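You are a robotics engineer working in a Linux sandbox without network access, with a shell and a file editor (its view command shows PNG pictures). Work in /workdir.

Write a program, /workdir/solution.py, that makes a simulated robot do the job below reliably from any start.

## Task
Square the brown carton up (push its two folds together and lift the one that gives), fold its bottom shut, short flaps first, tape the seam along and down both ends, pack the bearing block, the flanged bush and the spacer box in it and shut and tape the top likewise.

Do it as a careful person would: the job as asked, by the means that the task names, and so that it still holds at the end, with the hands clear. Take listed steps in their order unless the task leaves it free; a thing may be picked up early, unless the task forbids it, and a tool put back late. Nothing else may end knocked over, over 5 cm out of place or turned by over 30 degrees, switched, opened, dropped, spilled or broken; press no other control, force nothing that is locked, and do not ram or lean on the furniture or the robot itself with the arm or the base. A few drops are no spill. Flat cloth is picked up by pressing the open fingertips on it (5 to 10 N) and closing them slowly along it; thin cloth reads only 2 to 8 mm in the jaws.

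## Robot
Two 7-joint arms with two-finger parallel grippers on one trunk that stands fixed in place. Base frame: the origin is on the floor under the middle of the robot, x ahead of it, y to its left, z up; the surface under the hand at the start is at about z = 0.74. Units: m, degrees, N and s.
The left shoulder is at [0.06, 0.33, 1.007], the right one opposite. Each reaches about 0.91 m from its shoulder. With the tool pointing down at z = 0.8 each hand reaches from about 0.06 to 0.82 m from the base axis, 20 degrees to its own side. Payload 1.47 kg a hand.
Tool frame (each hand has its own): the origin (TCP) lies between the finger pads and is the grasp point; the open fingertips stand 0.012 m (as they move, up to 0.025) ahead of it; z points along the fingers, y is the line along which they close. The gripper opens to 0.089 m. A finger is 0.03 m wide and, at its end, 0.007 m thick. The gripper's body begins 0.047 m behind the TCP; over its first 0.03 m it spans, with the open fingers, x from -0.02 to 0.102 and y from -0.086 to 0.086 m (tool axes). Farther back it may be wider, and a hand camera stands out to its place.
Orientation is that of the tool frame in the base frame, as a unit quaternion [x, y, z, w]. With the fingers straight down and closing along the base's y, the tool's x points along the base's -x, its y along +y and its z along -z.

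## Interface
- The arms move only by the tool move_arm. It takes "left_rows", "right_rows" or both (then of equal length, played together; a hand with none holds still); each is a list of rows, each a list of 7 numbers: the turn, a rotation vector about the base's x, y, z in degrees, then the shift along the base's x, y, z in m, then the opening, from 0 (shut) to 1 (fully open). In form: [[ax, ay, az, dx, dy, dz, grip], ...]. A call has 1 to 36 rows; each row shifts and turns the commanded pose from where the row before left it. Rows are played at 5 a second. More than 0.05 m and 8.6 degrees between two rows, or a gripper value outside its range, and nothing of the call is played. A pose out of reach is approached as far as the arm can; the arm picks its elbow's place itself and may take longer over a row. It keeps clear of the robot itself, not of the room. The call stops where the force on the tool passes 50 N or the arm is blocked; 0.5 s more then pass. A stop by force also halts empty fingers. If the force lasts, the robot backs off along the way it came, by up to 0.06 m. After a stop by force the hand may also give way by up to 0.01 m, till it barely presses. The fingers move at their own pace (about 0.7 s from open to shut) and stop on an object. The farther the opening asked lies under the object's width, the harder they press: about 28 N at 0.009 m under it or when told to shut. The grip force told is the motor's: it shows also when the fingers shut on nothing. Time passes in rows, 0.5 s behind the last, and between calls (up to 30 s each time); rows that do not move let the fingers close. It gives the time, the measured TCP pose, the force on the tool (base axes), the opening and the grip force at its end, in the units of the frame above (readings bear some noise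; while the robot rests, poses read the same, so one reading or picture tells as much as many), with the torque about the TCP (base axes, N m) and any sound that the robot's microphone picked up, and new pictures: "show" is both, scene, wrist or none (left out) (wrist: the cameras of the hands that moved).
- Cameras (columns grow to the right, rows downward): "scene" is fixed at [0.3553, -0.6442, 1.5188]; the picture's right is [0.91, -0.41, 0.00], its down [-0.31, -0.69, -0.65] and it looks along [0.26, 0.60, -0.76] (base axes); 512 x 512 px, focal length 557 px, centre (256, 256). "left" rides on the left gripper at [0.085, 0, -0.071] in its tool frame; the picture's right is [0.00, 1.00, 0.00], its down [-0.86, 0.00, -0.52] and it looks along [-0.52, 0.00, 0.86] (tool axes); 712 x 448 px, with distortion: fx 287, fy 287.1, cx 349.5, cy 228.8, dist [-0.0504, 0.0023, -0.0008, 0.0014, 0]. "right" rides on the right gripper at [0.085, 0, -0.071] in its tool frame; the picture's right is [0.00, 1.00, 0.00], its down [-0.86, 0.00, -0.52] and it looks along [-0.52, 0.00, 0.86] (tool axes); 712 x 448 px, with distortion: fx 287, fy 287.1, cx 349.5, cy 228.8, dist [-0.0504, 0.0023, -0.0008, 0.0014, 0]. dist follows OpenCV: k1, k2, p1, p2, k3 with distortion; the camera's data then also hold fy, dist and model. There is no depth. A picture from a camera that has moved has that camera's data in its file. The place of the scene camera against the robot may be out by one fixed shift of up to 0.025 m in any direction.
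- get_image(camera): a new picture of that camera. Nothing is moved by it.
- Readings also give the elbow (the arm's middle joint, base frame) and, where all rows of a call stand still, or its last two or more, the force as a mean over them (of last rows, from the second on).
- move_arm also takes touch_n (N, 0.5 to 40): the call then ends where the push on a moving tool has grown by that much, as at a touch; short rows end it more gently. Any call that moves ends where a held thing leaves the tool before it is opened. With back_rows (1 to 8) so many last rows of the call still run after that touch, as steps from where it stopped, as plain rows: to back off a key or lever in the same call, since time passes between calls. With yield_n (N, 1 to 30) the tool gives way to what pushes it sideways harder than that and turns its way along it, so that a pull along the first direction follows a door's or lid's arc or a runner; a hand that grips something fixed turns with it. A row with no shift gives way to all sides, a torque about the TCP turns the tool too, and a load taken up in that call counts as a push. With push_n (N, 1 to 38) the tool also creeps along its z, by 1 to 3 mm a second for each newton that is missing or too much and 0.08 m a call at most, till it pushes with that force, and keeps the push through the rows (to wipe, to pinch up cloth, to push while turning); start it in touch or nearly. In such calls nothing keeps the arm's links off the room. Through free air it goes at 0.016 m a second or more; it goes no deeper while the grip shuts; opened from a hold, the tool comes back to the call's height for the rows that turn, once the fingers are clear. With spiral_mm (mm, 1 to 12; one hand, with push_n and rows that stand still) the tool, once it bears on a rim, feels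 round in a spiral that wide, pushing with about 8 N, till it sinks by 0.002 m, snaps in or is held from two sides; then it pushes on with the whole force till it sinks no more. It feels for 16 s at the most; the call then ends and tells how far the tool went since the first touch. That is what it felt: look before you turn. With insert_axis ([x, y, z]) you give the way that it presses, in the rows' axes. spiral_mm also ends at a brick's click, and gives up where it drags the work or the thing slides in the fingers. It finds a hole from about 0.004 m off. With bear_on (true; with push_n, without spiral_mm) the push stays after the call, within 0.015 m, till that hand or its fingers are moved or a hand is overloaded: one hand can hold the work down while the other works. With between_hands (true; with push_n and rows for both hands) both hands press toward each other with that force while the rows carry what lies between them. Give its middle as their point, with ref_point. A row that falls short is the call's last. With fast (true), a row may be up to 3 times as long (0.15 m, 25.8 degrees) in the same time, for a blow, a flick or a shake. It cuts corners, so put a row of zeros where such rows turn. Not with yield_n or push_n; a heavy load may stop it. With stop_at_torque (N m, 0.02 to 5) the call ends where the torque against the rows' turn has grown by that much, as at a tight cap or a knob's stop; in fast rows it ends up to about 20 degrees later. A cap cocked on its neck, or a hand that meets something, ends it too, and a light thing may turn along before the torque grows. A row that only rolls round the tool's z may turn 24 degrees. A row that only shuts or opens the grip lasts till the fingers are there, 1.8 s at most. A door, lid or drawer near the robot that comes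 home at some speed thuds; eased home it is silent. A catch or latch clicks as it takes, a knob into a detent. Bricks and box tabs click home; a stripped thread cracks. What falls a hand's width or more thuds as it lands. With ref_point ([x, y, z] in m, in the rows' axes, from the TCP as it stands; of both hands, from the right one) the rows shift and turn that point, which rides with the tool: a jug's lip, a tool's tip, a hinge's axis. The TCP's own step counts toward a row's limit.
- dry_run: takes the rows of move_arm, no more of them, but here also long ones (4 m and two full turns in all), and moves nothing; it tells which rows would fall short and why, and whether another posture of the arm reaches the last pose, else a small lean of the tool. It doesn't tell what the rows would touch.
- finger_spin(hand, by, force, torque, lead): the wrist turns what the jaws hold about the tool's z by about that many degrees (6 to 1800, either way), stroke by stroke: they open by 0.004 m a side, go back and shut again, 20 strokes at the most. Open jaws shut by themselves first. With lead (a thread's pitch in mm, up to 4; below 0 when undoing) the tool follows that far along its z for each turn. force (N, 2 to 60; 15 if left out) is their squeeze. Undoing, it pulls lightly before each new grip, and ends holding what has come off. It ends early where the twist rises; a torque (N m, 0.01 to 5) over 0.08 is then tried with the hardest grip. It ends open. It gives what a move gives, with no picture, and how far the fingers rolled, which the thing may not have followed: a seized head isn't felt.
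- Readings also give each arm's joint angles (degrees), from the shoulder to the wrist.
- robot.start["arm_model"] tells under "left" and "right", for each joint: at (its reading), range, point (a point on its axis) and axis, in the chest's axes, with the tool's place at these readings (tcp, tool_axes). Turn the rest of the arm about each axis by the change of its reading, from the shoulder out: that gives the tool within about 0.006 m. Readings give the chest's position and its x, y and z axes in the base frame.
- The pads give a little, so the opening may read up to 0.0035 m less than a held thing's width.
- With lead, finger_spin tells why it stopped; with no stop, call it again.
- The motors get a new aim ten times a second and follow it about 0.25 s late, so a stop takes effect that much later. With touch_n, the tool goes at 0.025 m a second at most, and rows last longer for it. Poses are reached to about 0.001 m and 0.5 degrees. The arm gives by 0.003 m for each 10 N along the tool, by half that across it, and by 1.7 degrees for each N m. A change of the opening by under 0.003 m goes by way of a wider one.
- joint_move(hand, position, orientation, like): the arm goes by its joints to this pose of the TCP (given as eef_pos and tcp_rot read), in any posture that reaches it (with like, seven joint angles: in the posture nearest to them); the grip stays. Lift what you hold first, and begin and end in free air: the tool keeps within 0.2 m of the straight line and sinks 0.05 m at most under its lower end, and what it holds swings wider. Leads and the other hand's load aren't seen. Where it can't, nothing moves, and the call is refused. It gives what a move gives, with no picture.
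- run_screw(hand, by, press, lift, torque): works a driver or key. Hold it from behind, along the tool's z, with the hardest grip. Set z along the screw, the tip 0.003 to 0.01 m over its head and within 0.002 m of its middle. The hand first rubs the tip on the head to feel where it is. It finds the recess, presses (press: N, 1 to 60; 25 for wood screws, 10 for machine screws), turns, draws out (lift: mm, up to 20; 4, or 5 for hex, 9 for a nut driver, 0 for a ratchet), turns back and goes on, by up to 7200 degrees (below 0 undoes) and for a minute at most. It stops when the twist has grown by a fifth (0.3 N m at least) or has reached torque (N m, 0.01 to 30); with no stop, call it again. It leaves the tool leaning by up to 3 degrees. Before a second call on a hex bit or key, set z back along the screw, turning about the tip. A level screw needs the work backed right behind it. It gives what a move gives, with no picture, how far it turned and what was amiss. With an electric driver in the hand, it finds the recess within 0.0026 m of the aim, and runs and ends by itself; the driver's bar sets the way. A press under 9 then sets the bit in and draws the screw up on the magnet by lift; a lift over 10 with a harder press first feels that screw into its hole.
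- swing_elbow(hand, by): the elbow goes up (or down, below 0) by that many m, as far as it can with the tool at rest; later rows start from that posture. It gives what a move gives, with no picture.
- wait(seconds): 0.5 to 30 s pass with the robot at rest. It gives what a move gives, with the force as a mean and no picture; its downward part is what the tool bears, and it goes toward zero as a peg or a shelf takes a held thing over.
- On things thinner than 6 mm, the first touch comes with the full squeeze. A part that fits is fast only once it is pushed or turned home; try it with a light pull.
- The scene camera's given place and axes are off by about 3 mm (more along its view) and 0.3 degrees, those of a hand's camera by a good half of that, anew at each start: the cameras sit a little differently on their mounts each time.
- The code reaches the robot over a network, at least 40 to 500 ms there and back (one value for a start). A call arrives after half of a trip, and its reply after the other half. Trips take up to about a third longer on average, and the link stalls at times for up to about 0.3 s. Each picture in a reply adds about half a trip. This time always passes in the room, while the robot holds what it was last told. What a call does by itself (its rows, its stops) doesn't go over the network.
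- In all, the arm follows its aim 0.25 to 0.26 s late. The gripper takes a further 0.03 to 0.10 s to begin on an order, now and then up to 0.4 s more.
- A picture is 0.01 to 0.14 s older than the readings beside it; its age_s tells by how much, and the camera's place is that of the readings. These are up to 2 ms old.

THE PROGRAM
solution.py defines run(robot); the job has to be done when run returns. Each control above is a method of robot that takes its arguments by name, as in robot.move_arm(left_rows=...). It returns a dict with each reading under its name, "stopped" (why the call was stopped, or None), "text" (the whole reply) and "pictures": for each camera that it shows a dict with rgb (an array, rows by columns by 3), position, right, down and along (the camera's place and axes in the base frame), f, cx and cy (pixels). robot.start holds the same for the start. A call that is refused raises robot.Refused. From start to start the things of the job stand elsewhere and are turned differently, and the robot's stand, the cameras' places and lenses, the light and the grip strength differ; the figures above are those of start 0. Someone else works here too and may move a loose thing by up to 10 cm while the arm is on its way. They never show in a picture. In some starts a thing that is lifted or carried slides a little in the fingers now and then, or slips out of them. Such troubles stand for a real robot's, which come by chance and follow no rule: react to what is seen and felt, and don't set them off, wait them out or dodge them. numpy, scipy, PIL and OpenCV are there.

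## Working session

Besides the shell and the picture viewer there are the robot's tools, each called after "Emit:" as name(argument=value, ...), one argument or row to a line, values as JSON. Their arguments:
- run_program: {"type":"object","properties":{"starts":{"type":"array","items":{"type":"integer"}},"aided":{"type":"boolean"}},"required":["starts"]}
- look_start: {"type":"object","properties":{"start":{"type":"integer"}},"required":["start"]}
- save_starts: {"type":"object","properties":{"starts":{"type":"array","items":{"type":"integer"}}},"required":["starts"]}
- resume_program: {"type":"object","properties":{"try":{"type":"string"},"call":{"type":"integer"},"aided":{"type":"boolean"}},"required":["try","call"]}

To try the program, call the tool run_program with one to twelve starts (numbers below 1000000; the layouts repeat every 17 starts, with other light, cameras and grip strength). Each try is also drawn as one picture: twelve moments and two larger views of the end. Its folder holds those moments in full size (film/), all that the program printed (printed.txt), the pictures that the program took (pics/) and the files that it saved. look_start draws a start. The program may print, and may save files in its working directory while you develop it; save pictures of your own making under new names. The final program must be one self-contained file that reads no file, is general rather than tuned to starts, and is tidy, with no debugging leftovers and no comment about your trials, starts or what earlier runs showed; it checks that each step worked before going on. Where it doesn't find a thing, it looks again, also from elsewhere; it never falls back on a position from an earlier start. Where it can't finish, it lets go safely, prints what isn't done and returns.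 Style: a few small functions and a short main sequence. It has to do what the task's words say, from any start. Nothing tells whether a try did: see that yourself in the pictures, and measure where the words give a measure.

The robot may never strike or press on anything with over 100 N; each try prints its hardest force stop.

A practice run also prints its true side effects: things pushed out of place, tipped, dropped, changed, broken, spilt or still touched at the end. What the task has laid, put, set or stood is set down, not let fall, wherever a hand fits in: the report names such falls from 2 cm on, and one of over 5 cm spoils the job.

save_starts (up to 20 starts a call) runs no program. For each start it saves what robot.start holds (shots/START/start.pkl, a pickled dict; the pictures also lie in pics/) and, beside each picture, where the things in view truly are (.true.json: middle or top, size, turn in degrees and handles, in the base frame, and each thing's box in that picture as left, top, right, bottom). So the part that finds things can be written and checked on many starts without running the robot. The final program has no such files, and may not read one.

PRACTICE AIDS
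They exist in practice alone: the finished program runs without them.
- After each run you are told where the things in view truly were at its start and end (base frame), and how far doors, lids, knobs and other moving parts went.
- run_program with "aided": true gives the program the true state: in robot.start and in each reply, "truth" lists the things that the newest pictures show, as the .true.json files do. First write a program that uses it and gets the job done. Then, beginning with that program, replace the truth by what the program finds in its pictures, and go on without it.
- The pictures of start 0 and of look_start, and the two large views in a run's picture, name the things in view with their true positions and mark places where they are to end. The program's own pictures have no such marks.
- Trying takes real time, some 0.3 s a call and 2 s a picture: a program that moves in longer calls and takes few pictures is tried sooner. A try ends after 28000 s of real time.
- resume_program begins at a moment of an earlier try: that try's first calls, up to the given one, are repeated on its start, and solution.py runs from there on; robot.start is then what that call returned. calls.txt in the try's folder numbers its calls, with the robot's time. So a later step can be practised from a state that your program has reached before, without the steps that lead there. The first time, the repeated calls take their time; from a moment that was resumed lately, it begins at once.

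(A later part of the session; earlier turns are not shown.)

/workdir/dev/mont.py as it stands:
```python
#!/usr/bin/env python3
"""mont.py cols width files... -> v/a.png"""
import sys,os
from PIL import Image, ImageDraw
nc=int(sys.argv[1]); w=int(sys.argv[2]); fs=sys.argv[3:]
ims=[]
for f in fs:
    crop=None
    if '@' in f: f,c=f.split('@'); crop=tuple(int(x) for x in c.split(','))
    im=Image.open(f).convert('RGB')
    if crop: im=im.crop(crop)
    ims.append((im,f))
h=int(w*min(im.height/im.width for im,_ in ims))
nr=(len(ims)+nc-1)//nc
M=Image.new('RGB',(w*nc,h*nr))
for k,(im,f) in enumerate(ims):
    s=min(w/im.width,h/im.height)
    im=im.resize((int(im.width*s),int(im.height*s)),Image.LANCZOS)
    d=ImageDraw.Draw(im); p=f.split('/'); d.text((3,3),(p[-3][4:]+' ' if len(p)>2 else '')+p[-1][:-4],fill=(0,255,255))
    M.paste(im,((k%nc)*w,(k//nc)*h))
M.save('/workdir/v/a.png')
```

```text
truly, at the start (base frame, m): brown carton middle [0.63, -0.145, 0.742], turned -90.0 degrees; bearing block middle [0.454, 0.109, 0.753], turned -87.0 degrees; brown carton inside top [0.585, -0.145, 0.818], turned -90.0 degrees; flanged bush middle [0.553, 0.025, 0.755], turned 26.0 degrees; spacer box middle [0.768, 0.0, 0.755], turned 84.0 degrees; brown carton back bottom flap middle [0.541, -0.295, 0.751], turned to 0.0 degrees (shut 90.0, open 0.0); brown carton front bottom flap middle [0.541, -0.145, 0.742], turned to 0.0 degrees (shut 90.0, open 0.0); brown carton left bottom flap middle [0.545, -0.12, 0.748], turned to 0.0 degrees (shut 90.0, open 0.0); brown carton back wall middle [0.63, -0.295, 0.751], turned to 178.0 degrees (shut 90.0, open 0.0); brown carton left wall middle [0.63, -0.12, 0.748], turned to 2.0 degrees (shut 90.0, open 0.0); brown carton back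 top flap middle [0.719, -0.295, 0.751], turned to 0.0 degrees (shut 90.0, open 0.0); brown carton left top flap middle [0.715, -0.12, 0.748], turned to 0.0 degrees (shut 90.0, open 0.0); brown carton front top flap middle [0.719, -0.145, 0.742], turned to 0.0 degrees (shut 90.0, open 0.0)
truly, at the end (base frame, m): brown carton middle [0.535, -0.072, 0.792], turned 157.0 degrees; brown carton front top flap middle [0.549, -0.037, 0.843], turned to 90.2 degrees (shut 90.0, open 0.0); brown carton back top flap middle [0.577, 0.036, 0.843], turned to 90.2 degrees (shut 90.0, open 0.0); brown carton right top flap middle [0.505, 0.024, 0.839], turned to 89.9 degrees (shut 90.0, open 0.0); brown carton left top flap middle [0.622, -0.025, 0.839], turned to 89.9 degrees (shut 90.0, open 0.0); brown carton back wall middle [0.592, 0.071, 0.792], turned to 90.9 degrees (shut 90.0, open 0.0); brown carton right wall middle [0.469, 0.039, 0.792], turned to 89.1 degrees (shut 90.0, open 0.0); brown carton left wall middle [0.657, -0.039, 0.792], turned to 89.1 degrees (shut 90.0, open 0.0)
truly, parts that move: brown carton back bottom flap turns from 90 (shut) to 0 (open) degrees: 0 at the start, -1.5 to 90.3 on the way, 90 at the end; brown carton front bottom flap turns from 90 (shut) to 0 (open) degrees: 0 at the start, -1.5 to 90.3 on the way, 90 at the end; brown carton left bottom flap turns from 90 (shut) to 0 (open) degrees: 0 at the start, 0 to 114.8 on the way, 89.7 at the end; brown carton back wall turns from 90 (shut) to 0 (open) degrees: 178 at the start, 68.8 to 178 on the way, 90.9 at the end; brown carton left wall turns from 90 (shut) to 0 (open) degrees: 2 at the start, 2 to 111.3 on the way, 89.1 at the end; brown carton back top flap turns from 90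 (shut) to 0 (open) degrees: 0 at the start, -0.4 to 90.3 on the way, 90.2 at the end; brown carton left top flap turns from 90 (shut) to 0 (open) degrees: 0 at the start, 0 to 112.2 on the way, 89.9 at the end; brown carton front top flap turns from 90 (shut) to 0 (open) degrees: 0 at the start, -0.9 to 90.3 on the way, 90.2 at the end
The carton is packed, shut and taped.

start 204: the program ran to its end; ended at 708 s after 407 calls; force stops 0; side effects: none; picture: runs/051_start204/film.png
truly, at the start (base frame, m): brown carton middle [0.596, -0.143, 0.742], turned -96.0 degrees; bearing block middle [0.726, 0.14, 0.753], turned -59.0 degrees; brown carton inside top [0.552, -0.138, 0.818], turned -96.0 degrees; flanged bush middle [0.668, 0.048, 0.755], turned 69.0 degrees; spacer box middle [0.49, 0.099, 0.755], turned -81.0 degrees; brown carton back bottom flap middle [0.492, -0.283, 0.751], turned to 0.0 degrees (shut 90.0, open 0.0); brown carton back wall middle [0.581, -0.292, 0.751], turned to 178.0 degrees (shut 90.0, open 0.0); brown carton front bottom flap middle [0.508, -0.134, 0.742], turned to 0.0 degrees (shut 90.0, open 0.0); brown carton left bottom flap middle [0.514, -0.109, 0.748], turned to 0.0 degrees (shut 90.0, open 0.0); brown carton left wall middle [0.599, -0.118, 0.748], turned to 2.0 degrees (shut 90.0, open 0.0); brown carton back top flap middle [0.669, -0.301, 0.751], turned to 0.0 degrees (shut 90.0, open 0.0); brown carton front top flap middle [0.684, -0.152, 0.742], turned to 0.0 degrees (shut 90.0, open 0.0); brown carton left top flap middle [0.683, -0.126, 0.748], turned to 0.0 degrees (shut 90.0, open 0.0); leaflet middle [0.864, -0.205, 0.873], turned -86.0 degrees; red tape gun middle [0.606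, -0.577, 0.769], turned 33.0 degrees
truly, at the end (base frame, m): brown carton middle [0.536, -0.071, 0.866], turned -21.0 degrees; bearing block middle [0.64, 0.362, 0.753], turned -60.0 degrees; brown carton inside top [0.564, 0.0, 0.911], turned -21.0 degrees; flanged bush middle [0.641, 0.48, 0.755], turned 70.0 degrees; spacer box middle [0.499, 0.361, 0.755], turned -81.0 degrees; brown carton front bottom flap middle [0.55, -0.036, 0.917], turned to 90.2 degrees (shut 90.0, open 0.0); brown carton left bottom flap middle [0.505, 0.022, 0.913], turned to 89.9 degrees (shut 90.0, open 0.0); brown carton right bottom flap middle [0.624, -0.023, 0.913], turned to 89.9 degrees (shut 90.0, open 0.0); brown carton back bottom flap middle [0.58, 0.036, 0.917], turned to 90.2 degrees (shut 90.0, open 0.0); brown carton back wall middle [0.593, 0.071, 0.866], turned to 90.7 degrees (shut 90.0, open 0.0); brown carton left wall middle [0.47, 0.037, 0.866], turned to 89.3 degrees (shut 90.0, open 0.0); brown carton right wall middle [0.66, -0.037, 0.866], turned to 89.3 degrees (shut 90.0, open 0.0); brown carton front top flap middle [0.537, -0.071, 0.778], turned to 0.7 degrees (shut 90.0, open 0.0); brown carton left top flap middle [0.47, 0.037, 0.782], turned to 0.0 degrees (shut 90.0, open 0.0); brown carton back top flap middle [0.593, 0.071, 0.778], turned to 1.0 degrees (shut 90.0, open 0.0)
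truly, parts that move: brown carton back bottom flap turns from 90 (shut) to 0 (open) degrees: 0 at the start, -1.5 to 90.3 on the way, 90.2 at the end; brown carton back wall turns from 90 (shut) to 0 (open) degrees: 178 at the start, 68.9 to 178 on the way, 90.7 at the end; brown carton front bottom flap turns from 90 (shut) to 0 (open) degrees: 0 at the start, -1.5 to 90.3 on the way, 90.2 at the end; brown carton left bottom flap turns from 90 (shut) to 0 (open) degrees: 0 at the start, 0 to 118 on the way, 89.9 at the end; brown carton left wall turns from 90 (shut) to 0 (open) degrees: 2 at the start, 2 to 111.1 on the way, 89.3 at the end; brown carton back top flap turns from 90 (shut) to 0 (open) degrees: 0 at the start, -0.7 to 3.7 on the way, 1 at the end; brown carton front top flap turns from 90 (shut) to 0 (open) degrees: 0 at the start, -0.9 to 2.5 on the way, 0.7 at the end; brown carton left top flap turns from 90 (shut) to 0 (open) degrees: 0 at the start, 0 to 0 on the way, 0 at the end
Stopped: the tape gun is not to be seen. Not done: put the gun back; set it straight; tip it on its end; stand it on its bottom; turn it for packing; pack the flanged bush; pack the bearing block; pack the spacer box; fold the short top flaps; turn it for taping again; fold the long top flaps; tape the top; put the gun back again

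start 205: the program ran to its end; ended at 1098 s after 445 calls; force stops 0; side effects: none; picture: runs/051_start205/film.png
truly, at the start (base frame, m): brown carton middle [0.66, -0.108, 0.742], turned -90.0 degrees; bearing block middle [0.745, 0.161, 0.753], turned -142.0 degrees; brown carton inside top [0.616, -0.108, 0.818], turned -90.0 degrees; flanged bush middle [0.544, 0.131, 0.755], turned -24.0 degrees; spacer box middle [0.529, 0.208, 0.755], turned -3.0 degrees; brown carton back bottom flap middle [0.572, -0.259, 0.751], turned to 0.0 degrees (shut 90.0, open 0.0); brown carton front bottom flap middle [0.571, -0.109, 0.742], turned to 0.0 degrees (shut 90.0, open 0.0); brown carton left bottom flap middle [0.575, -0.084, 0.748], turned to 0.0 degrees (shut 90.0, open 0.0); brown carton right bottom flap middle [0.576, -0.284, 0.744], turned to -0.0 degrees (shut 90.0, open 0.0); brown carton back wall middle [0.661, -0.258, 0.751], turned to 178.0 degrees (shut 90.0, open 0.0); brown carton left wall middle [0.66, -0.083, 0.748], turned to 2.0 degrees (shut 90.0, open 0.0); brown carton right wall middle [0.661, -0.283, 0.744], turned to 2.0 degrees (shut 90.0, open 0.0); brown carton left top flap middle [0.745, -0.083, 0.748], turned to 0.0 degrees (shut 90.0, open 0.0); brown carton back top flap middle [0.75, -0.258, 0.751], turned to 0.0 degrees (shut 90.0, open 0.0); brown carton front top flap middle [0.749, -0.108, 0.742], turned to 0.0 degrees (shut 90.0, open 0.0); brown carton right top flap middle [0.746, -0.283, 0.744], turned to -0.0 degrees (shut 90.0, open 0.0)
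truly, at the end (base frame, m): brown carton middle [0.565, -0.076, 0.792], turned 158.0 degrees; brown carton front top flap middle [0.58, -0.04, 0.843], turned to 90.1 degrees (shut 90.0, open 0.0); brown carton back top flap middle [0.607, 0.032, 0.843], turned to 90.2 degrees (shut 90.0, open 0.0); brown carton right top flap middle [0.535, 0.021, 0.839], turned to 89.9 degrees (shut 90.0, open 0.0); brown carton left top flap middle [0.652, -0.029, 0.839], turned to 89.9 degrees (shut 90.0, open 0.0); brown carton back wall middle [0.622, 0.067, 0.792], turned to 91.1 degrees (shut 90.0, open 0.0); brown carton right wall middle [0.499, 0.035, 0.792], turned to 88.9 degrees (shut 90.0, open 0.0); brown carton left wall middle [0.687, -0.043, 0.792], turned to 88.9 degrees (shut 90.0, open 0.0)
truly, parts that move: brown carton back bottom flap turns from 90 (shut) to 0 (open) degrees: 0 at the start, -1.5 to 90.3 on the way, 90 at the end; brown carton front bottom flap turns from 90 (shut) to 0 (open) degrees: 0 at the start, -1.5 to 90.3 on the way, 90 at the end; brown carton left bottom flap turns from 90 (shut) to 0 (open) degrees: 0 at the start, 0 to 119 on the way, 89.7 at the end; brown carton right bottom flap turns from 90 (shut) to 0 (open) degrees: -0 at the start, -0 to 111.9 on the way, 89.7 at the end; brown carton back wall turns from 90 (shut) to 0 (open) degrees: 178 at the start, 68 to 178 on the way, 91.1 at the end; brown carton left wall turns from 90 (shut) to 0 (open) degrees: 2 at the start, 2 to 112.1 on the way, 88.9 at the end; brown carton right wall turns from 90 (shut) to 0 (open) degrees: 2 at the start, 2 to 112 on the way, 88.9 at the end; brown carton left top flap turns from 90 (shut) to 0 (open) degrees: 0 at the start, 0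 to 112.5 on the way, 89.9 at the end
The carton is packed, shut and taped.

start 206: the program ran to its end; ended at 1033 s after 437 calls; force stops 0; side effects: none; picture: runs/051_start206/film.png
truly, at the start (base frame, m): brown carton middle [0.524, -0.146, 0.742], turned -90.0 degrees; bearing block middle [0.587, 0.088, 0.753], turned -56.0 degrees; brown carton inside top [0.479, -0.147, 0.818], turned -90.0 degrees; flanged bush middle [0.463, 0.086, 0.755], turned -140.0 degrees; spacer box middle [0.514, 0.005, 0.755], turned 6.0 degrees; brown carton back bottom flap middle [0.436, -0.297, 0.751], turned to 0.0 degrees (shut 90.0, open 0.0); brown carton right bottom flap middle [0.44, -0.322, 0.744], turned to -0.0 degrees (shut 90.0, open 0.0); brown carton front bottom flap middle [0.435, -0.147, 0.742], turned to 0.0 degrees (shut 90.0, open 0.0); brown carton back wall middle [0.525, -0.296, 0.751], turned to 178.0 degrees (shut 90.0, open 0.0); brown carton left bottom flap middle [0.439, -0.122, 0.748], turned to 0.0 degrees (shut 90.0, open 0.0); brown carton right wall middle [0.525, -0.322, 0.744], turned to 2.0 degrees (shut 90.0, open 0.0); brown carton left wall middle [0.524, -0.121, 0.748], turned to 2.0 degrees (shut 90.0, open 0.0); brown carton back top flap middle [0.613, -0.296, 0.751], turned to 0.0 degrees (shut 90.0, open 0.0); brown carton right top flap middle [0.61, -0.321, 0.744], turned to -0.0 degrees (shut 90.0, open 0.0); brown carton front top flap middle [0.613, -0.146, 0.742], turned to 0.0 degrees (shut 90.0, open 0.0); brown carton left top flap middle [0.609, -0.121, 0.748], turned to 0.0 degrees (shut 90.0, open 0.0)
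truly, at the end (base frame, m): brown carton middle [0.534, -0.078, 0.792], turned 157.0 degrees; brown carton front top flap middle [0.549, -0.043, 0.843], turned to 90.2 degrees (shut 90.0, open 0.0); brown carton back top flap middle [0.576, 0.029, 0.843], turned to 90.2 degrees (shut 90.0, open 0.0); brown carton right top flap middle [0.504, 0.018, 0.839], turned to 89.9 degrees (shut 90.0, open 0.0); brown carton left top flap middle [0.621, -0.032, 0.839], turned to 89.9 degrees (shut 90.0, open 0.0); brown carton back wall middle [0.591, 0.064, 0.792], turned to 90.9 degrees (shut 90.0, open 0.0); brown carton right wall middle [0.469, 0.032, 0.792], turned to 89.1 degrees (shut 90.0, open 0.0); brown carton left wall middle [0.656, -0.046, 0.792], turned to 89.1 degrees (shut 90.0, open 0.0)
truly, parts that move: brown carton back bottom flap turns from 90 (shut) to 0 (open) degrees: 0 at the start, -1.5 to 90.3 on the way, 90 at the end; brown carton right bottom flap turns from 90 (shut) to 0 (open) degrees: -0 at the start, -0 to 111.7 on the way, 89.7 at the end; brown carton front bottom flap turns from 90 (shut) to 0 (open) degrees: 0 at the start, -1.5 to 90.3 on the way, 90 at the end; brown carton back wall turns from 90 (shut) to 0 (open) degrees: 178 at the start, 68.3 to 178 on the way, 90.9 at the end; brown carton left bottom flap turns from 90 (shut) to 0 (open) degrees: 0 at the start, 0 to 117 on the way, 89.7 at the end; brown carton right wall turns from 90 (shut) to 0 (open) degrees: 2 at the start, 2 to 111.7 on the way, 89.1 at the end; brown carton left wall turns from 90 (shut) to 0 (open) degrees: 2 at the start, 2 to 111.7 on the way, 89.1 at the end; brown carton back top flap turns from 90 (shut) to 0 (open) degrees: 0 at the start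, -0.5 to 90.3 on the way, 90.2 at the end
The carton is packed, shut and taped.

start 207: the program ran to its end; ended at 1056 s after 444 calls; force stops 0; side effects: none; picture: runs/051_start207/film.png
truly, at the start (base frame, m): bearing block middle [0.702, 0.086, 0.753], turned 69.0 degrees; brown carton inside top [0.604, -0.095, 0.818], turned -125.0 degrees; flanged bush middle [0.546, 0.191, 0.755], turned 48.0 degrees; spacer box middle [0.595, 0.103, 0.755], turned -146.0 degrees; brown carton back bottom flap middle [0.482, -0.192, 0.751], turned to 0.0 degrees (shut 90.0, open 0.0); brown carton right bottom flap middle [0.471, -0.215, 0.744], turned to -0.0 degrees (shut 90.0, open 0.0); brown carton back wall middle [0.555, -0.243, 0.751], turned to 178.0 degrees (shut 90.0, open 0.0); brown carton right wall middle [0.54, -0.264, 0.744], turned to 2.0 degrees (shut 90.0, open 0.0); brown carton front bottom flap middle [0.568, -0.069, 0.742], turned to 0.0 degrees (shut 90.0, open 0.0); brown carton back top flap middle [0.627, -0.294, 0.751], turned to 0.0 degrees (shut 90.0, open 0.0); brown carton right top flap middle [0.61, -0.313, 0.744], turned to -0.0 degrees (shut 90.0, open 0.0); brown carton left bottom flap middle [0.586, -0.051, 0.748], turned to 0.0 degrees (shut 90.0, open 0.0); brown carton left wall middle [0.655, -0.1, 0.748], turned to 2.0 degrees (shut 90.0, open 0.0); brown carton front top flap middle [0.714, -0.172, 0.742], turned to 0.0 degrees (shut 90.0, open 0.0); brown carton left top flap middle [0.725, -0.149, 0.748], turned to 0.0 degrees (shut 90.0, open 0.0)
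truly, at the end (base frame, m): brown carton middle [0.538, -0.079, 0.792], turned 157.0 degrees; brown carton front top flap middle [0.553, -0.043, 0.843], turned to 90.2 degrees (shut 90.0, open 0.0); brown carton back top flap middle [0.58, 0.029, 0.843], turned to 90.2 degrees (shut 90.0, open 0.0); brown carton right top flap middle [0.508, 0.018, 0.839], turned to 89.9 degrees (shut 90.0, open 0.0); brown carton left top flap middle [0.625, -0.032, 0.839], turned to 89.9 degrees (shut 90.0, open 0.0); brown carton back wall middle [0.595, 0.064, 0.792], turned to 91.1 degrees (shut 90.0, open 0.0); brown carton right wall middle [0.473, 0.032, 0.792], turned to 88.9 degrees (shut 90.0, open 0.0); brown carton left wall middle [0.661, -0.046, 0.792], turned to 88.9 degrees (shut 90.0, open 0.0)
truly, parts that move: brown carton back bottom flap turns from 90 (shut) to 0 (open) degrees: 0 at the start, -1.5 to 90.3 on the way, 90 at the end; brown carton right bottom flap turns from 90 (shut) to 0 (open) degrees: -0 at the start, -0 to 111.1 on the way, 89.7 at the end; brown carton back wall turns from 90 (shut) to 0 (open) degrees: 178 at the start, 68.3 to 178 on the way, 91.1 at the end; brown carton right wall turns from 90 (shut) to 0 (open) degrees: 2 at the start, 2 to 111.7 on the way, 88.9 at the end; brown carton front bottom flap turns from 90 (shut) to 0 (open) degrees: 0 at the start, -1.6 to 90.3 on the way, 90 at the end; brown carton back top flap turns from 90 (shut) to 0 (open) degrees: 0 at the start, -0.6 to 90.3 on the way, 90.2 at the end; brown carton right top flap turns from 90 (shut) to 0 (open) degrees: -0 at the start, -0 to 113.4 on the way, 89.9 at the end; brown carton left bottom flap turns from 90 (shut) to 0 (open) degrees: 0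 at the start, 0 to 116.7 on the way, 89.7 at the end
The carton is packed, shut and taped.

start 208: the program ran to its end; ended at 896 s after 437 calls; force stops 0; side effects: none; picture: runs/051_start208/film.png
truly, at the start (base frame, m): brown carton middle [0.528, -0.012, 0.742], turned -100.0 degrees; bearing block middle [0.496, 0.187, 0.753], turned 91.0 degrees; brown carton inside top [0.484, -0.004, 0.818], turned -100.0 degrees; flanged bush middle [0.418, 0.225, 0.755], turned -29.0 degrees; spacer box middle [0.661, 0.092, 0.755], turned -24.0 degrees; brown carton back bottom flap middle [0.413, -0.143, 0.751], turned to 0.0 degrees (shut 90.0, open 0.0); brown carton right bottom flap middle [0.413, -0.169, 0.744], turned to -0.0 degrees (shut 90.0, open 0.0); brown carton front bottom flap middle [0.441, 0.004, 0.742], turned to 0.0 degrees (shut 90.0, open 0.0); brown carton left bottom flap middle [0.449, 0.028, 0.748], turned to 0.0 degrees (shut 90.0, open 0.0); brown carton back wall middle [0.501, -0.16, 0.751], turned to 178.0 degrees (shut 90.0, open 0.0); brown carton right wall middle [0.496, -0.184, 0.744], turned to 2.0 degrees (shut 90.0, open 0.0); brown carton left wall middle [0.532, 0.013, 0.748], turned to 2.0 degrees (shut 90.0, open 0.0); brown carton back top flap middle [0.588, -0.176, 0.751], turned to 0.0 degrees (shut 90.0, open 0.0); brown carton right top flap middle [0.58, -0.2, 0.744], turned to -0.0 degrees (shut 90.0, open 0.0); brown carton left top flap middle [0.616, -0.003, 0.748], turned to 0.0 degrees (shut 90.0, open 0.0); brown carton front top flap middle [0.615, -0.028, 0.742], turned to 0.0 degrees (shut 90.0, open 0.0)
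truly, at the end (base frame, m): brown carton middle [0.534, -0.079, 0.792], turned 158.0 degrees; brown carton front top flap middle [0.549, -0.043, 0.843], turned to 90.3 degrees (shut 90.0, open 0.0); brown carton back top flap middle [0.576, 0.029, 0.843], turned to 90.3 degrees (shut 90.0, open 0.0); brown carton right top flap middle [0.504, 0.017, 0.839], turned to 89.9 degrees (shut 90.0, open 0.0); brown carton left top flap middle [0.621, -0.032, 0.839], turned to 89.9 degrees (shut 90.0, open 0.0); brown carton back wall middle [0.591, 0.064, 0.792], turned to 90.8 degrees (shut 90.0, open 0.0); brown carton right wall middle [0.468, 0.032, 0.792], turned to 89.2 degrees (shut 90.0, open 0.0); brown carton left wall middle [0.657, -0.046, 0.792], turned to 89.2 degrees (shut 90.0, open 0.0)
truly, parts that move: brown carton back bottom flap turns from 90 (shut) to 0 (open) degrees: 0 at the start, -1.5 to 90.3 on the way, 90 at the end; brown carton right bottom flap turns from 90 (shut) to 0 (open) degrees: -0 at the start, -0 to 113.9 on the way, 89.7 at the end; brown carton front bottom flap turns from 90 (shut) to 0 (open) degrees: 0 at the start, -1.5 to 90.3 on the way, 90 at the end; brown carton left bottom flap turns from 90 (shut) to 0 (open) degrees: 0 at the start, 0 to 116.9 on the way, 89.7 at the end; brown carton back wall turns from 90 (shut) to 0 (open) degrees: 178 at the start, 67.6 to 178 on the way, 90.8 at the end; brown carton right wall turns from 90 (shut) to 0 (open) degrees: 2 at the start, 2 to 112.4 on the way, 89.2 at the end; brown carton left wall turns from 90 (shut) to 0 (open) degrees: 2 at the start, 2 to 112.4 on the way, 89.2 at the end; brown carton back top flap turns from 90 (shut) to 0 (open) degrees: 0 at the start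, -0.6 to 90.3 on the way, 90.3 at the end
The carton is packed, shut and taped.

start 209: the program ran to its end; ended at 1014 s after 452 calls; force stops 0; side effects: none; picture: runs/051_start209/film.png
truly, at the start (base frame, m): brown carton middle [0.63, 0.005, 0.742], turned -90.0 degrees; bearing block middle [0.682, 0.145, 0.753], turned 7.0 degrees; brown carton inside top [0.585, 0.005, 0.818], turned -90.0 degrees; flanged bush middle [0.753, 0.316, 0.755], turned 25.0 degrees; spacer box middle [0.827, 0.238, 0.755], turned -4.0 degrees; brown carton back bottom flap middle [0.541, -0.145, 0.751], turned to 0.0 degrees (shut 90.0, open 0.0); brown carton right bottom flap middle [0.545, -0.17, 0.744], turned to -0.0 degrees (shut 90.0, open 0.0); brown carton front bottom flap middle [0.541, 0.005, 0.742], turned to 0.0 degrees (shut 90.0, open 0.0); brown carton left bottom flap middle [0.545, 0.03, 0.748], turned to 0.0 degrees (shut 90.0, open 0.0); brown carton back wall middle [0.63, -0.145, 0.751], turned to 178.0 degrees (shut 90.0, open 0.0); brown carton right wall middle [0.63, -0.17, 0.744], turned to 2.0 degrees (shut 90.0, open 0.0); brown carton left wall middle [0.63, 0.03, 0.748], turned to 2.0 degrees (shut 90.0, open 0.0); brown carton back top flap middle [0.719, -0.145, 0.751], turned to 0.0 degrees (shut 90.0, open 0.0); brown carton left top flap middle [0.715, 0.03, 0.748], turned to 0.0 degrees (shut 90.0, open 0.0); brown carton front top flap middle [0.719, 0.005, 0.742], turned to 0.0 degrees (shut 90.0, open 0.0)
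truly, at the end (base frame, m): brown carton middle [0.532, -0.072, 0.792], turned 158.0 degrees; brown carton front top flap middle [0.547, -0.036, 0.843], turned to 90.3 degrees (shut 90.0, open 0.0); brown carton back top flap middle [0.574, 0.036, 0.843], turned to 90.3 degrees (shut 90.0, open 0.0); brown carton right top flap middle [0.502, 0.025, 0.839], turned to 90.0 degrees (shut 90.0, open 0.0); brown carton left top flap middle [0.619, -0.025, 0.839], turned to 90.0 degrees (shut 90.0, open 0.0); brown carton back wall middle [0.588, 0.071, 0.792], turned to 91.1 degrees (shut 90.0, open 0.0); brown carton right wall middle [0.466, 0.039, 0.792], turned to 88.9 degrees (shut 90.0, open 0.0); brown carton left wall middle [0.654, -0.039, 0.792], turned to 88.9 degrees (shut 90.0, open 0.0); red tape gun middle [0.637, -0.409, 0.769], turned 9.0 degrees
truly, parts that move: brown carton back bottom flap turns from 90 (shut) to 0 (open) degrees: 0 at the start, -1.5 to 90.3 on the way, 90 at the end; brown carton right bottom flap turns from 90 (shut) to 0 (open) degrees: -0 at the start, -0 to 112.8 on the way, 89.7 at the end; brown carton front bottom flap turns from 90 (shut) to 0 (open) degrees: 0 at the start, -1.5 to 90.3 on the way, 90 at the end; brown carton left bottom flap turns from 90 (shut) to 0 (open) degrees: 0 at the start, 0 to 116.4 on the way, 89.7 at the end; brown carton back wall turns from 90 (shut) to 0 (open) degrees: 178 at the start, 68.5 to 178 on the way, 91.1 at the end; brown carton right wall turns from 90 (shut) to 0 (open) degrees: 2 at the start, 2 to 111.5 on the way, 88.9 at the end; brown carton left wall turns from 90 (shut) to 0 (open) degrees: 2 at the start, 2 to 111.5 on the way, 88.9 at the end; brown carton back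 top flap turns from 90 (shut) to 0 (open) degrees: 0 at the start, -0.3 to 90.3 on the way, 90.3 at the end
The carton is packed, shut and taped.

start 210: the program ran to its end; ended at 1236 s after 553 calls; force stops 0; side effects: none; picture: runs/051_start210/film.png
truly, at the start (base frame, m): brown carton middle [0.68, -0.145, 0.742], turned -90.0 degrees; bearing block middle [0.558, 0.09, 0.753], turned -71.0 degrees; brown carton inside top [0.635, -0.145, 0.818], turned -90.0 degrees; flanged bush middle [0.609, -0.012, 0.755], turned 144.0 degrees; spacer box middle [0.74, 0.147, 0.755], turned -127.0 degrees; brown carton back bottom flap middle [0.591, -0.295, 0.751], turned to 0.0 degrees (shut 90.0, open 0.0); brown carton right bottom flap middle [0.595, -0.32, 0.744], turned to -0.0 degrees (shut 90.0, open 0.0); brown carton front bottom flap middle [0.591, -0.145, 0.742], turned to 0.0 degrees (shut 90.0, open 0.0); brown carton left bottom flap middle [0.595, -0.12, 0.748], turned to 0.0 degrees (shut 90.0, open 0.0); brown carton back wall middle [0.68, -0.295, 0.751], turned to 178.0 degrees (shut 90.0, open 0.0); brown carton right wall middle [0.68, -0.32, 0.744], turned to 2.0 degrees (shut 90.0, open 0.0); brown carton left wall middle [0.68, -0.12, 0.748], turned to 2.0 degrees (shut 90.0, open 0.0); brown carton back top flap middle [0.769, -0.295, 0.751], turned to 0.0 degrees (shut 90.0, open 0.0); brown carton right top flap middle [0.765, -0.32, 0.744], turned to -0.0 degrees (shut 90.0, open 0.0); brown carton front top flap middle [0.769, -0.145, 0.742], turned to 0.0 degrees (shut 90.0, open 0.0); brown carton left top flap middle [0.765, -0.12, 0.748], turned to 0.0 degrees (shut 90.0, open 0.0)
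truly, at the end (base frame, m): brown carton middle [0.559, -0.077, 0.792], turned 158.0 degrees; brown carton front top flap middle [0.573, -0.042, 0.843], turned to 90.3 degrees (shut 90.0, open 0.0); brown carton back top flap middle [0.6, 0.031, 0.843], turned to 90.3 degrees (shut 90.0, open 0.0); brown carton right top flap middle [0.528, 0.019, 0.839], turned to 89.9 degrees (shut 90.0, open 0.0); brown carton left top flap middle [0.645, -0.03, 0.839], turned to 89.9 degrees (shut 90.0, open 0.0); brown carton back wall middle [0.614, 0.066, 0.792], turned to 91.1 degrees (shut 90.0, open 0.0); brown carton right wall middle [0.492, 0.033, 0.792], turned to 88.9 degrees (shut 90.0, open 0.0); brown carton left wall middle [0.681, -0.044, 0.792], turned to 88.9 degrees (shut 90.0, open 0.0)
truly, parts that move: brown carton back bottom flap turns from 90 (shut) to 0 (open) degrees: 0 at the start, -1.5 to 90.3 on the way, 90 at the end; brown carton right bottom flap turns from 90 (shut) to 0 (open) degrees: -0 at the start, -0 to 112.8 on the way, 89.7 at the end; brown carton front bottom flap turns from 90 (shut) to 0 (open) degrees: 0 at the start, -1.6 to 90.3 on the way, 90 at the end; brown carton left bottom flap turns from 90 (shut) to 0 (open) degrees: 0 at the start, 0 to 118.1 on the way, 89.7 at the end; brown carton back wall turns from 90 (shut) to 0 (open) degrees: 178 at the start, 69.4 to 178 on the way, 91.1 at the end; brown carton right wall turns from 90 (shut) to 0 (open) degrees: 2 at the start, 2 to 110.6 on the way, 88.9 at the end; brown carton left wall turns from 90 (shut) to 0 (open) degrees: 2 at the start, 2 to 110.6 on the way, 88.9 at the end; brown carton back top flap turns from 90 (shut) to 0 (open) degrees: 0 at the start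, -0.8 to 90.3 on the way, 90.3 at the end
The carton is packed, shut and taped.

start 211: the program ran to its end; ended at 947 s after 431 calls; force stops 0; side effects: none; picture: runs/051_start211/film.png
truly, at the start (base frame, m): brown carton middle [0.629, -0.011, 0.742], turned -94.0 degrees; bearing block middle [0.446, 0.115, 0.753], turned 150.0 degrees; brown carton inside top [0.585, -0.008, 0.818], turned -94.0 degrees; flanged bush middle [0.68, 0.238, 0.755], turned 152.0 degrees; spacer box middle [0.455, 0.238, 0.755], turned 177.0 degrees; brown carton back bottom flap middle [0.53, -0.154, 0.751], turned to 0.0 degrees (shut 90.0, open 0.0); brown carton back wall middle [0.619, -0.16, 0.751], turned to 178.0 degrees (shut 90.0, open 0.0); brown carton front bottom flap middle [0.541, -0.005, 0.742], turned to 0.0 degrees (shut 90.0, open 0.0); brown carton left bottom flap middle [0.546, 0.02, 0.748], turned to 0.0 degrees (shut 90.0, open 0.0); red tape gun middle [0.552, -0.378, 0.769], turned 31.0 degrees; brown carton left wall middle [0.631, 0.014, 0.748], turned to 2.0 degrees (shut 90.0, open 0.0); brown carton back top flap middle [0.708, -0.167, 0.751], turned to 0.0 degrees (shut 90.0, open 0.0); brown carton front top flap middle [0.718, -0.017, 0.742], turned to 0.0 degrees (shut 90.0, open 0.0); brown carton left top flap middle [0.716, 0.008, 0.748], turned to 0.0 degrees (shut 90.0, open 0.0)
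truly, at the end (base frame, m): brown carton middle [0.531, -0.037, 0.792], turned 158.0 degrees; brown carton front top flap middle [0.546, -0.002, 0.843], turned to 90.2 degrees (shut 90.0, open 0.0); brown carton back top flap middle [0.574, 0.07, 0.843], turned to 90.2 degrees (shut 90.0, open 0.0); brown carton right top flap middle [0.501, 0.059, 0.839], turned to 89.9 degrees (shut 90.0, open 0.0); brown carton left top flap middle [0.619, 0.01, 0.839], turned to 89.9 degrees (shut 90.0, open 0.0); brown carton back wall middle [0.588, 0.106, 0.792], turned to 90.8 degrees (shut 90.0, open 0.0); brown carton right wall middle [0.466, 0.073, 0.792], turned to 89.2 degrees (shut 90.0, open 0.0); brown carton left wall middle [0.654, -0.004, 0.792], turned to 89.2 degrees (shut 90.0, open 0.0); red tape gun middle [0.557, -0.382, 0.769], turned 33.0 degrees
truly, parts that move: brown carton back bottom flap turns from 90 (shut) to 0 (open) degrees: 0 at the start, -1.5 to 90.3 on the way, 90 at the end; brown carton back wall turns from 90 (shut) to 0 (open) degrees: 178 at the start, 68.4 to 178 on the way, 90.8 at the end; brown carton front bottom flap turns from 90 (shut) to 0 (open) degrees: 0 at the start, -1.5 to 90.3 on the way, 90 at the end; brown carton left bottom flap turns from 90 (shut) to 0 (open) degrees: 0 at the start, 0 to 117 on the way, 89.7 at the end; brown carton left wall turns from 90 (shut) to 0 (open) degrees: 2 at the start, 2 to 111.6 on the way, 89.2 at the end; brown carton back top flap turns from 90 (shut) to 0 (open) degrees: 0 at the start, -0.7 to 90.3 on the way, 90.2 at the end; brown carton front top flap turns from 90 (shut) to 0 (open) degrees: 0 at the start, -0.8 to 90.3 on the way, 90.2 at the end; brown carton left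 top flap turns from 90 (shut) to 0 (open) degrees: 0 at the start, 0 to 113.6 on the way, 89.9 at the end
The carton is packed, shut and taped.
```

```bash
cd /workdir && ls runs/051_start204/pics | grep png | xargs; sed -n 195,250p runs/051_start204/calls.txt | cut -c1-170; cat src/off.py
```

```text
000_left.png 000_right.png 000_scene.png 005_left.png 006_right.png 010_left.png 021_left.png 026_left.png 043_left.png 059_left.png 078_left.png 079_right.png 091_left.png 092_right.png 117_left.png 118_right.png 134_left.png 135_right.png 150_left.png 151_right.png 164_left.png 165_right.png 186_left.png 187_right.png 196_right.png 206_right.png 256_left.png 257_right.png 260_right.png 264_right.png 267_right.png 270_right.png 273_right.png 276_right.png 286_left.png 287_right.png 290_right.png 293_right.png 296_right.png 299_right.png 302_right.png 305_right.png 315_left.png 316_right.png 319_right.png 322_right.png 325_right.png 329_right.png 332_right.png 335_right.png 344_left.png 345_right.png 348_right.png 351_right.png 355_right.png 358_right.png 361_right.png 364_right.png 373_left.png 374_right.png 377_right.png 381_right.png 384_right.png 387_right.png 390_right.png 393_right.png 402_left.png 403_right.png 407_right.png 410_right.png 413_right.png 416_right.png 419_right.png 422_right.png 431_left.png 432_right.png 436_right.png 439_right.png 442_right.png 445_right.png 448_right.png 451_right.png
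195 421.9 s move_arm
196 423.4 s move_arm
197 424.9 s move_arm
198 427.3 s move_arm
199 428.8 s move_arm
200 430.3 s move_arm
201 432.9 s move_arm
202 434.4 s move_arm
203 437.2 s move_arm
204 438.6 s move_arm
205 443.5 s move_arm
206 445.6 s move_arm
207 446.8 s wait
208 448.2 s move_arm
209 450.9 s move_arm
210 451.8 s move_arm
211 453.6 s move_arm
212 456.8 s move_arm
213 460.5 s joint_move
214 462.6 s joint_move
215 463.5 s move_arm
216 463.8 s get_image
217 464.1 s get_image
218 469.1 s move_arm
219 470.1 s move_arm
220 470.3 s get_image
221 473.1 s move_arm
222 474.0 s move_arm
223 474.3 s get_image
224 476.5 s move_arm
225 477.4 s move_arm
226 477.7 s get_image
227 480.1 s move_arm
228 481.0 s move_arm
229 481.3 s get_image
230 484.3 s move_arm
231 485.2 s move_arm
232 485.5 s get_image
233 487.2 s move_arm
234 488.1 s move_arm
235 488.3 s get_image
236 489.4 s move_arm
237 490.7 s move_arm
238 491.7 s move_arm
239 493.0 s move_arm
240 494.9 s move_arm
241 495.9 s joint_move
242 497.1 s joint_move
243 498.0 s move_arm
244 498.3 s get_image
245 498.6 s get_image
246 503.9 s move_arm
247 504.9 s move_arm
248 505.1 s get_image
249 507.8 s move_arm
250 508.7 s move_arm
"""offline helpers"""
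import sys, glob, pickle, json, re, numpy as np, cv2, importlib, subprocess
from PIL import Image
src = ''.join(open(f'/workdir/src/{f}.py').read() for f in ('a_geo', 'b_arms', 'c_see', 'd_job'))
exec(src)
dev = open('/workdir/src/z_dev.py').read()
exec(dev[dev.index('def true_carton'):dev.index('_find, _find_carton')])
np.set_printoptions(precision=3, suppress=True, linewidth=200)
def load(f):
    p = json.load(open(f[:-4] + '.json')); p['rgb'] = np.array(Image.open(f).convert('RGB')); p['file'] = f; return p
def looks(run, kinds=None):
    d = glob.glob(f'/workdir/runs/{run}*')[0]
    calls = [int(l.split()[0]) for l in open(d + '/log.txt') if re.match(r'\d+ t=\d+ get_i', l)]
    files = sorted(glob.glob(d + '/pics/*.png'), key=lambda f: int(f.split('/')[-1].split('_')[0]))
    fs = dict(zip(calls[::-1], files[::-1]))
    first = sorted(x for x in glob.glob('/workdir/runs/*_' + d.split('_')[-1]) if glob.glob(x + '/pics/005_left.png') and glob.glob(x + '/log.txt'))[0]
    brown = {h: brown_of(load(glob.glob(f'{first}/pics/00[56]_{h}.png')[0])) for h in SIDE}
    for L in pickle.load(open(d + '/looks.pkl', 'rb')):
        if kinds and L['kind'] not in kinds: continue
        ns = L.get('ns') or list(range(L['n'] - L['k'] + 1, L['n'] + 1))
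        if any(n not in fs for n in ns): continue
        ps = [load(fs[n]) for n in ns]
        yield dict(L, run=d.split('/')[-1], raw=ps, pics=[View(p, brown[p['file'][:-4].split('_')[-1]]) for p in ps], brown=[brown[p['file'][:-4].split('_')[-1]] for p in ps])
def save(im, f='/workdir/v/a.png'): Image.fromarray(np.uint8(np.clip(im, 0, 255))).save(f)
def sheet(ims, nc, scale=1.0):
    ims = [cv2.resize(np.uint8(np.clip(i, 0, 255)), None, fx=scale, fy=scale, interpolation=cv2.INTER_AREA) for i in ims]
    ims += [ims[0] * 0] * (-len(ims) % nc)
    save(np.vstack([np.hstack(ims[i:i + nc]) for i in range(0, len(ims), nc)]))
def rgb_of(L, k):
    t = L['pics'][k].tints + L['brown'][k]
    return np.ascontiguousarray(np.clip(np.exp(np.dstack([t[..., 0] + t[..., 1], t[..., 0], t[..., 0] + t[..., 2]])) - 8, 0, 255).astype(np.uint8))
def norm_look(L):
    sh, g, t = L['shape'], L['guess'], L['true']
    if 'across' in sh: sh, g, t = sh.split()[0], g @ turn(90), t @ turn(90)
    if sh == 'open' and g[2, 3] > 0.85: sh = 'locked'
    if sh == 'on end' and L['run'] < '036': g, t = g @ turn(90), t @ turn(90)
    return dict(open=OPEN, locked=BRACED, folded=FOLDED, shut=TAPED, **{'half shut': HALF_SHUT}).get(sh, sh), g, t
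```

```bash
cd /workdir && P=runs/051_start204/pics; python3 dev/mont.py 3 600 $P/196_right.png $P/256_left.png $P/257_right.png $P/260_right.png $P/264_right.png $P/267_right.png $P/270_right.png $P/273_right.png $P/276_right.png
```

```text
(no output)
```

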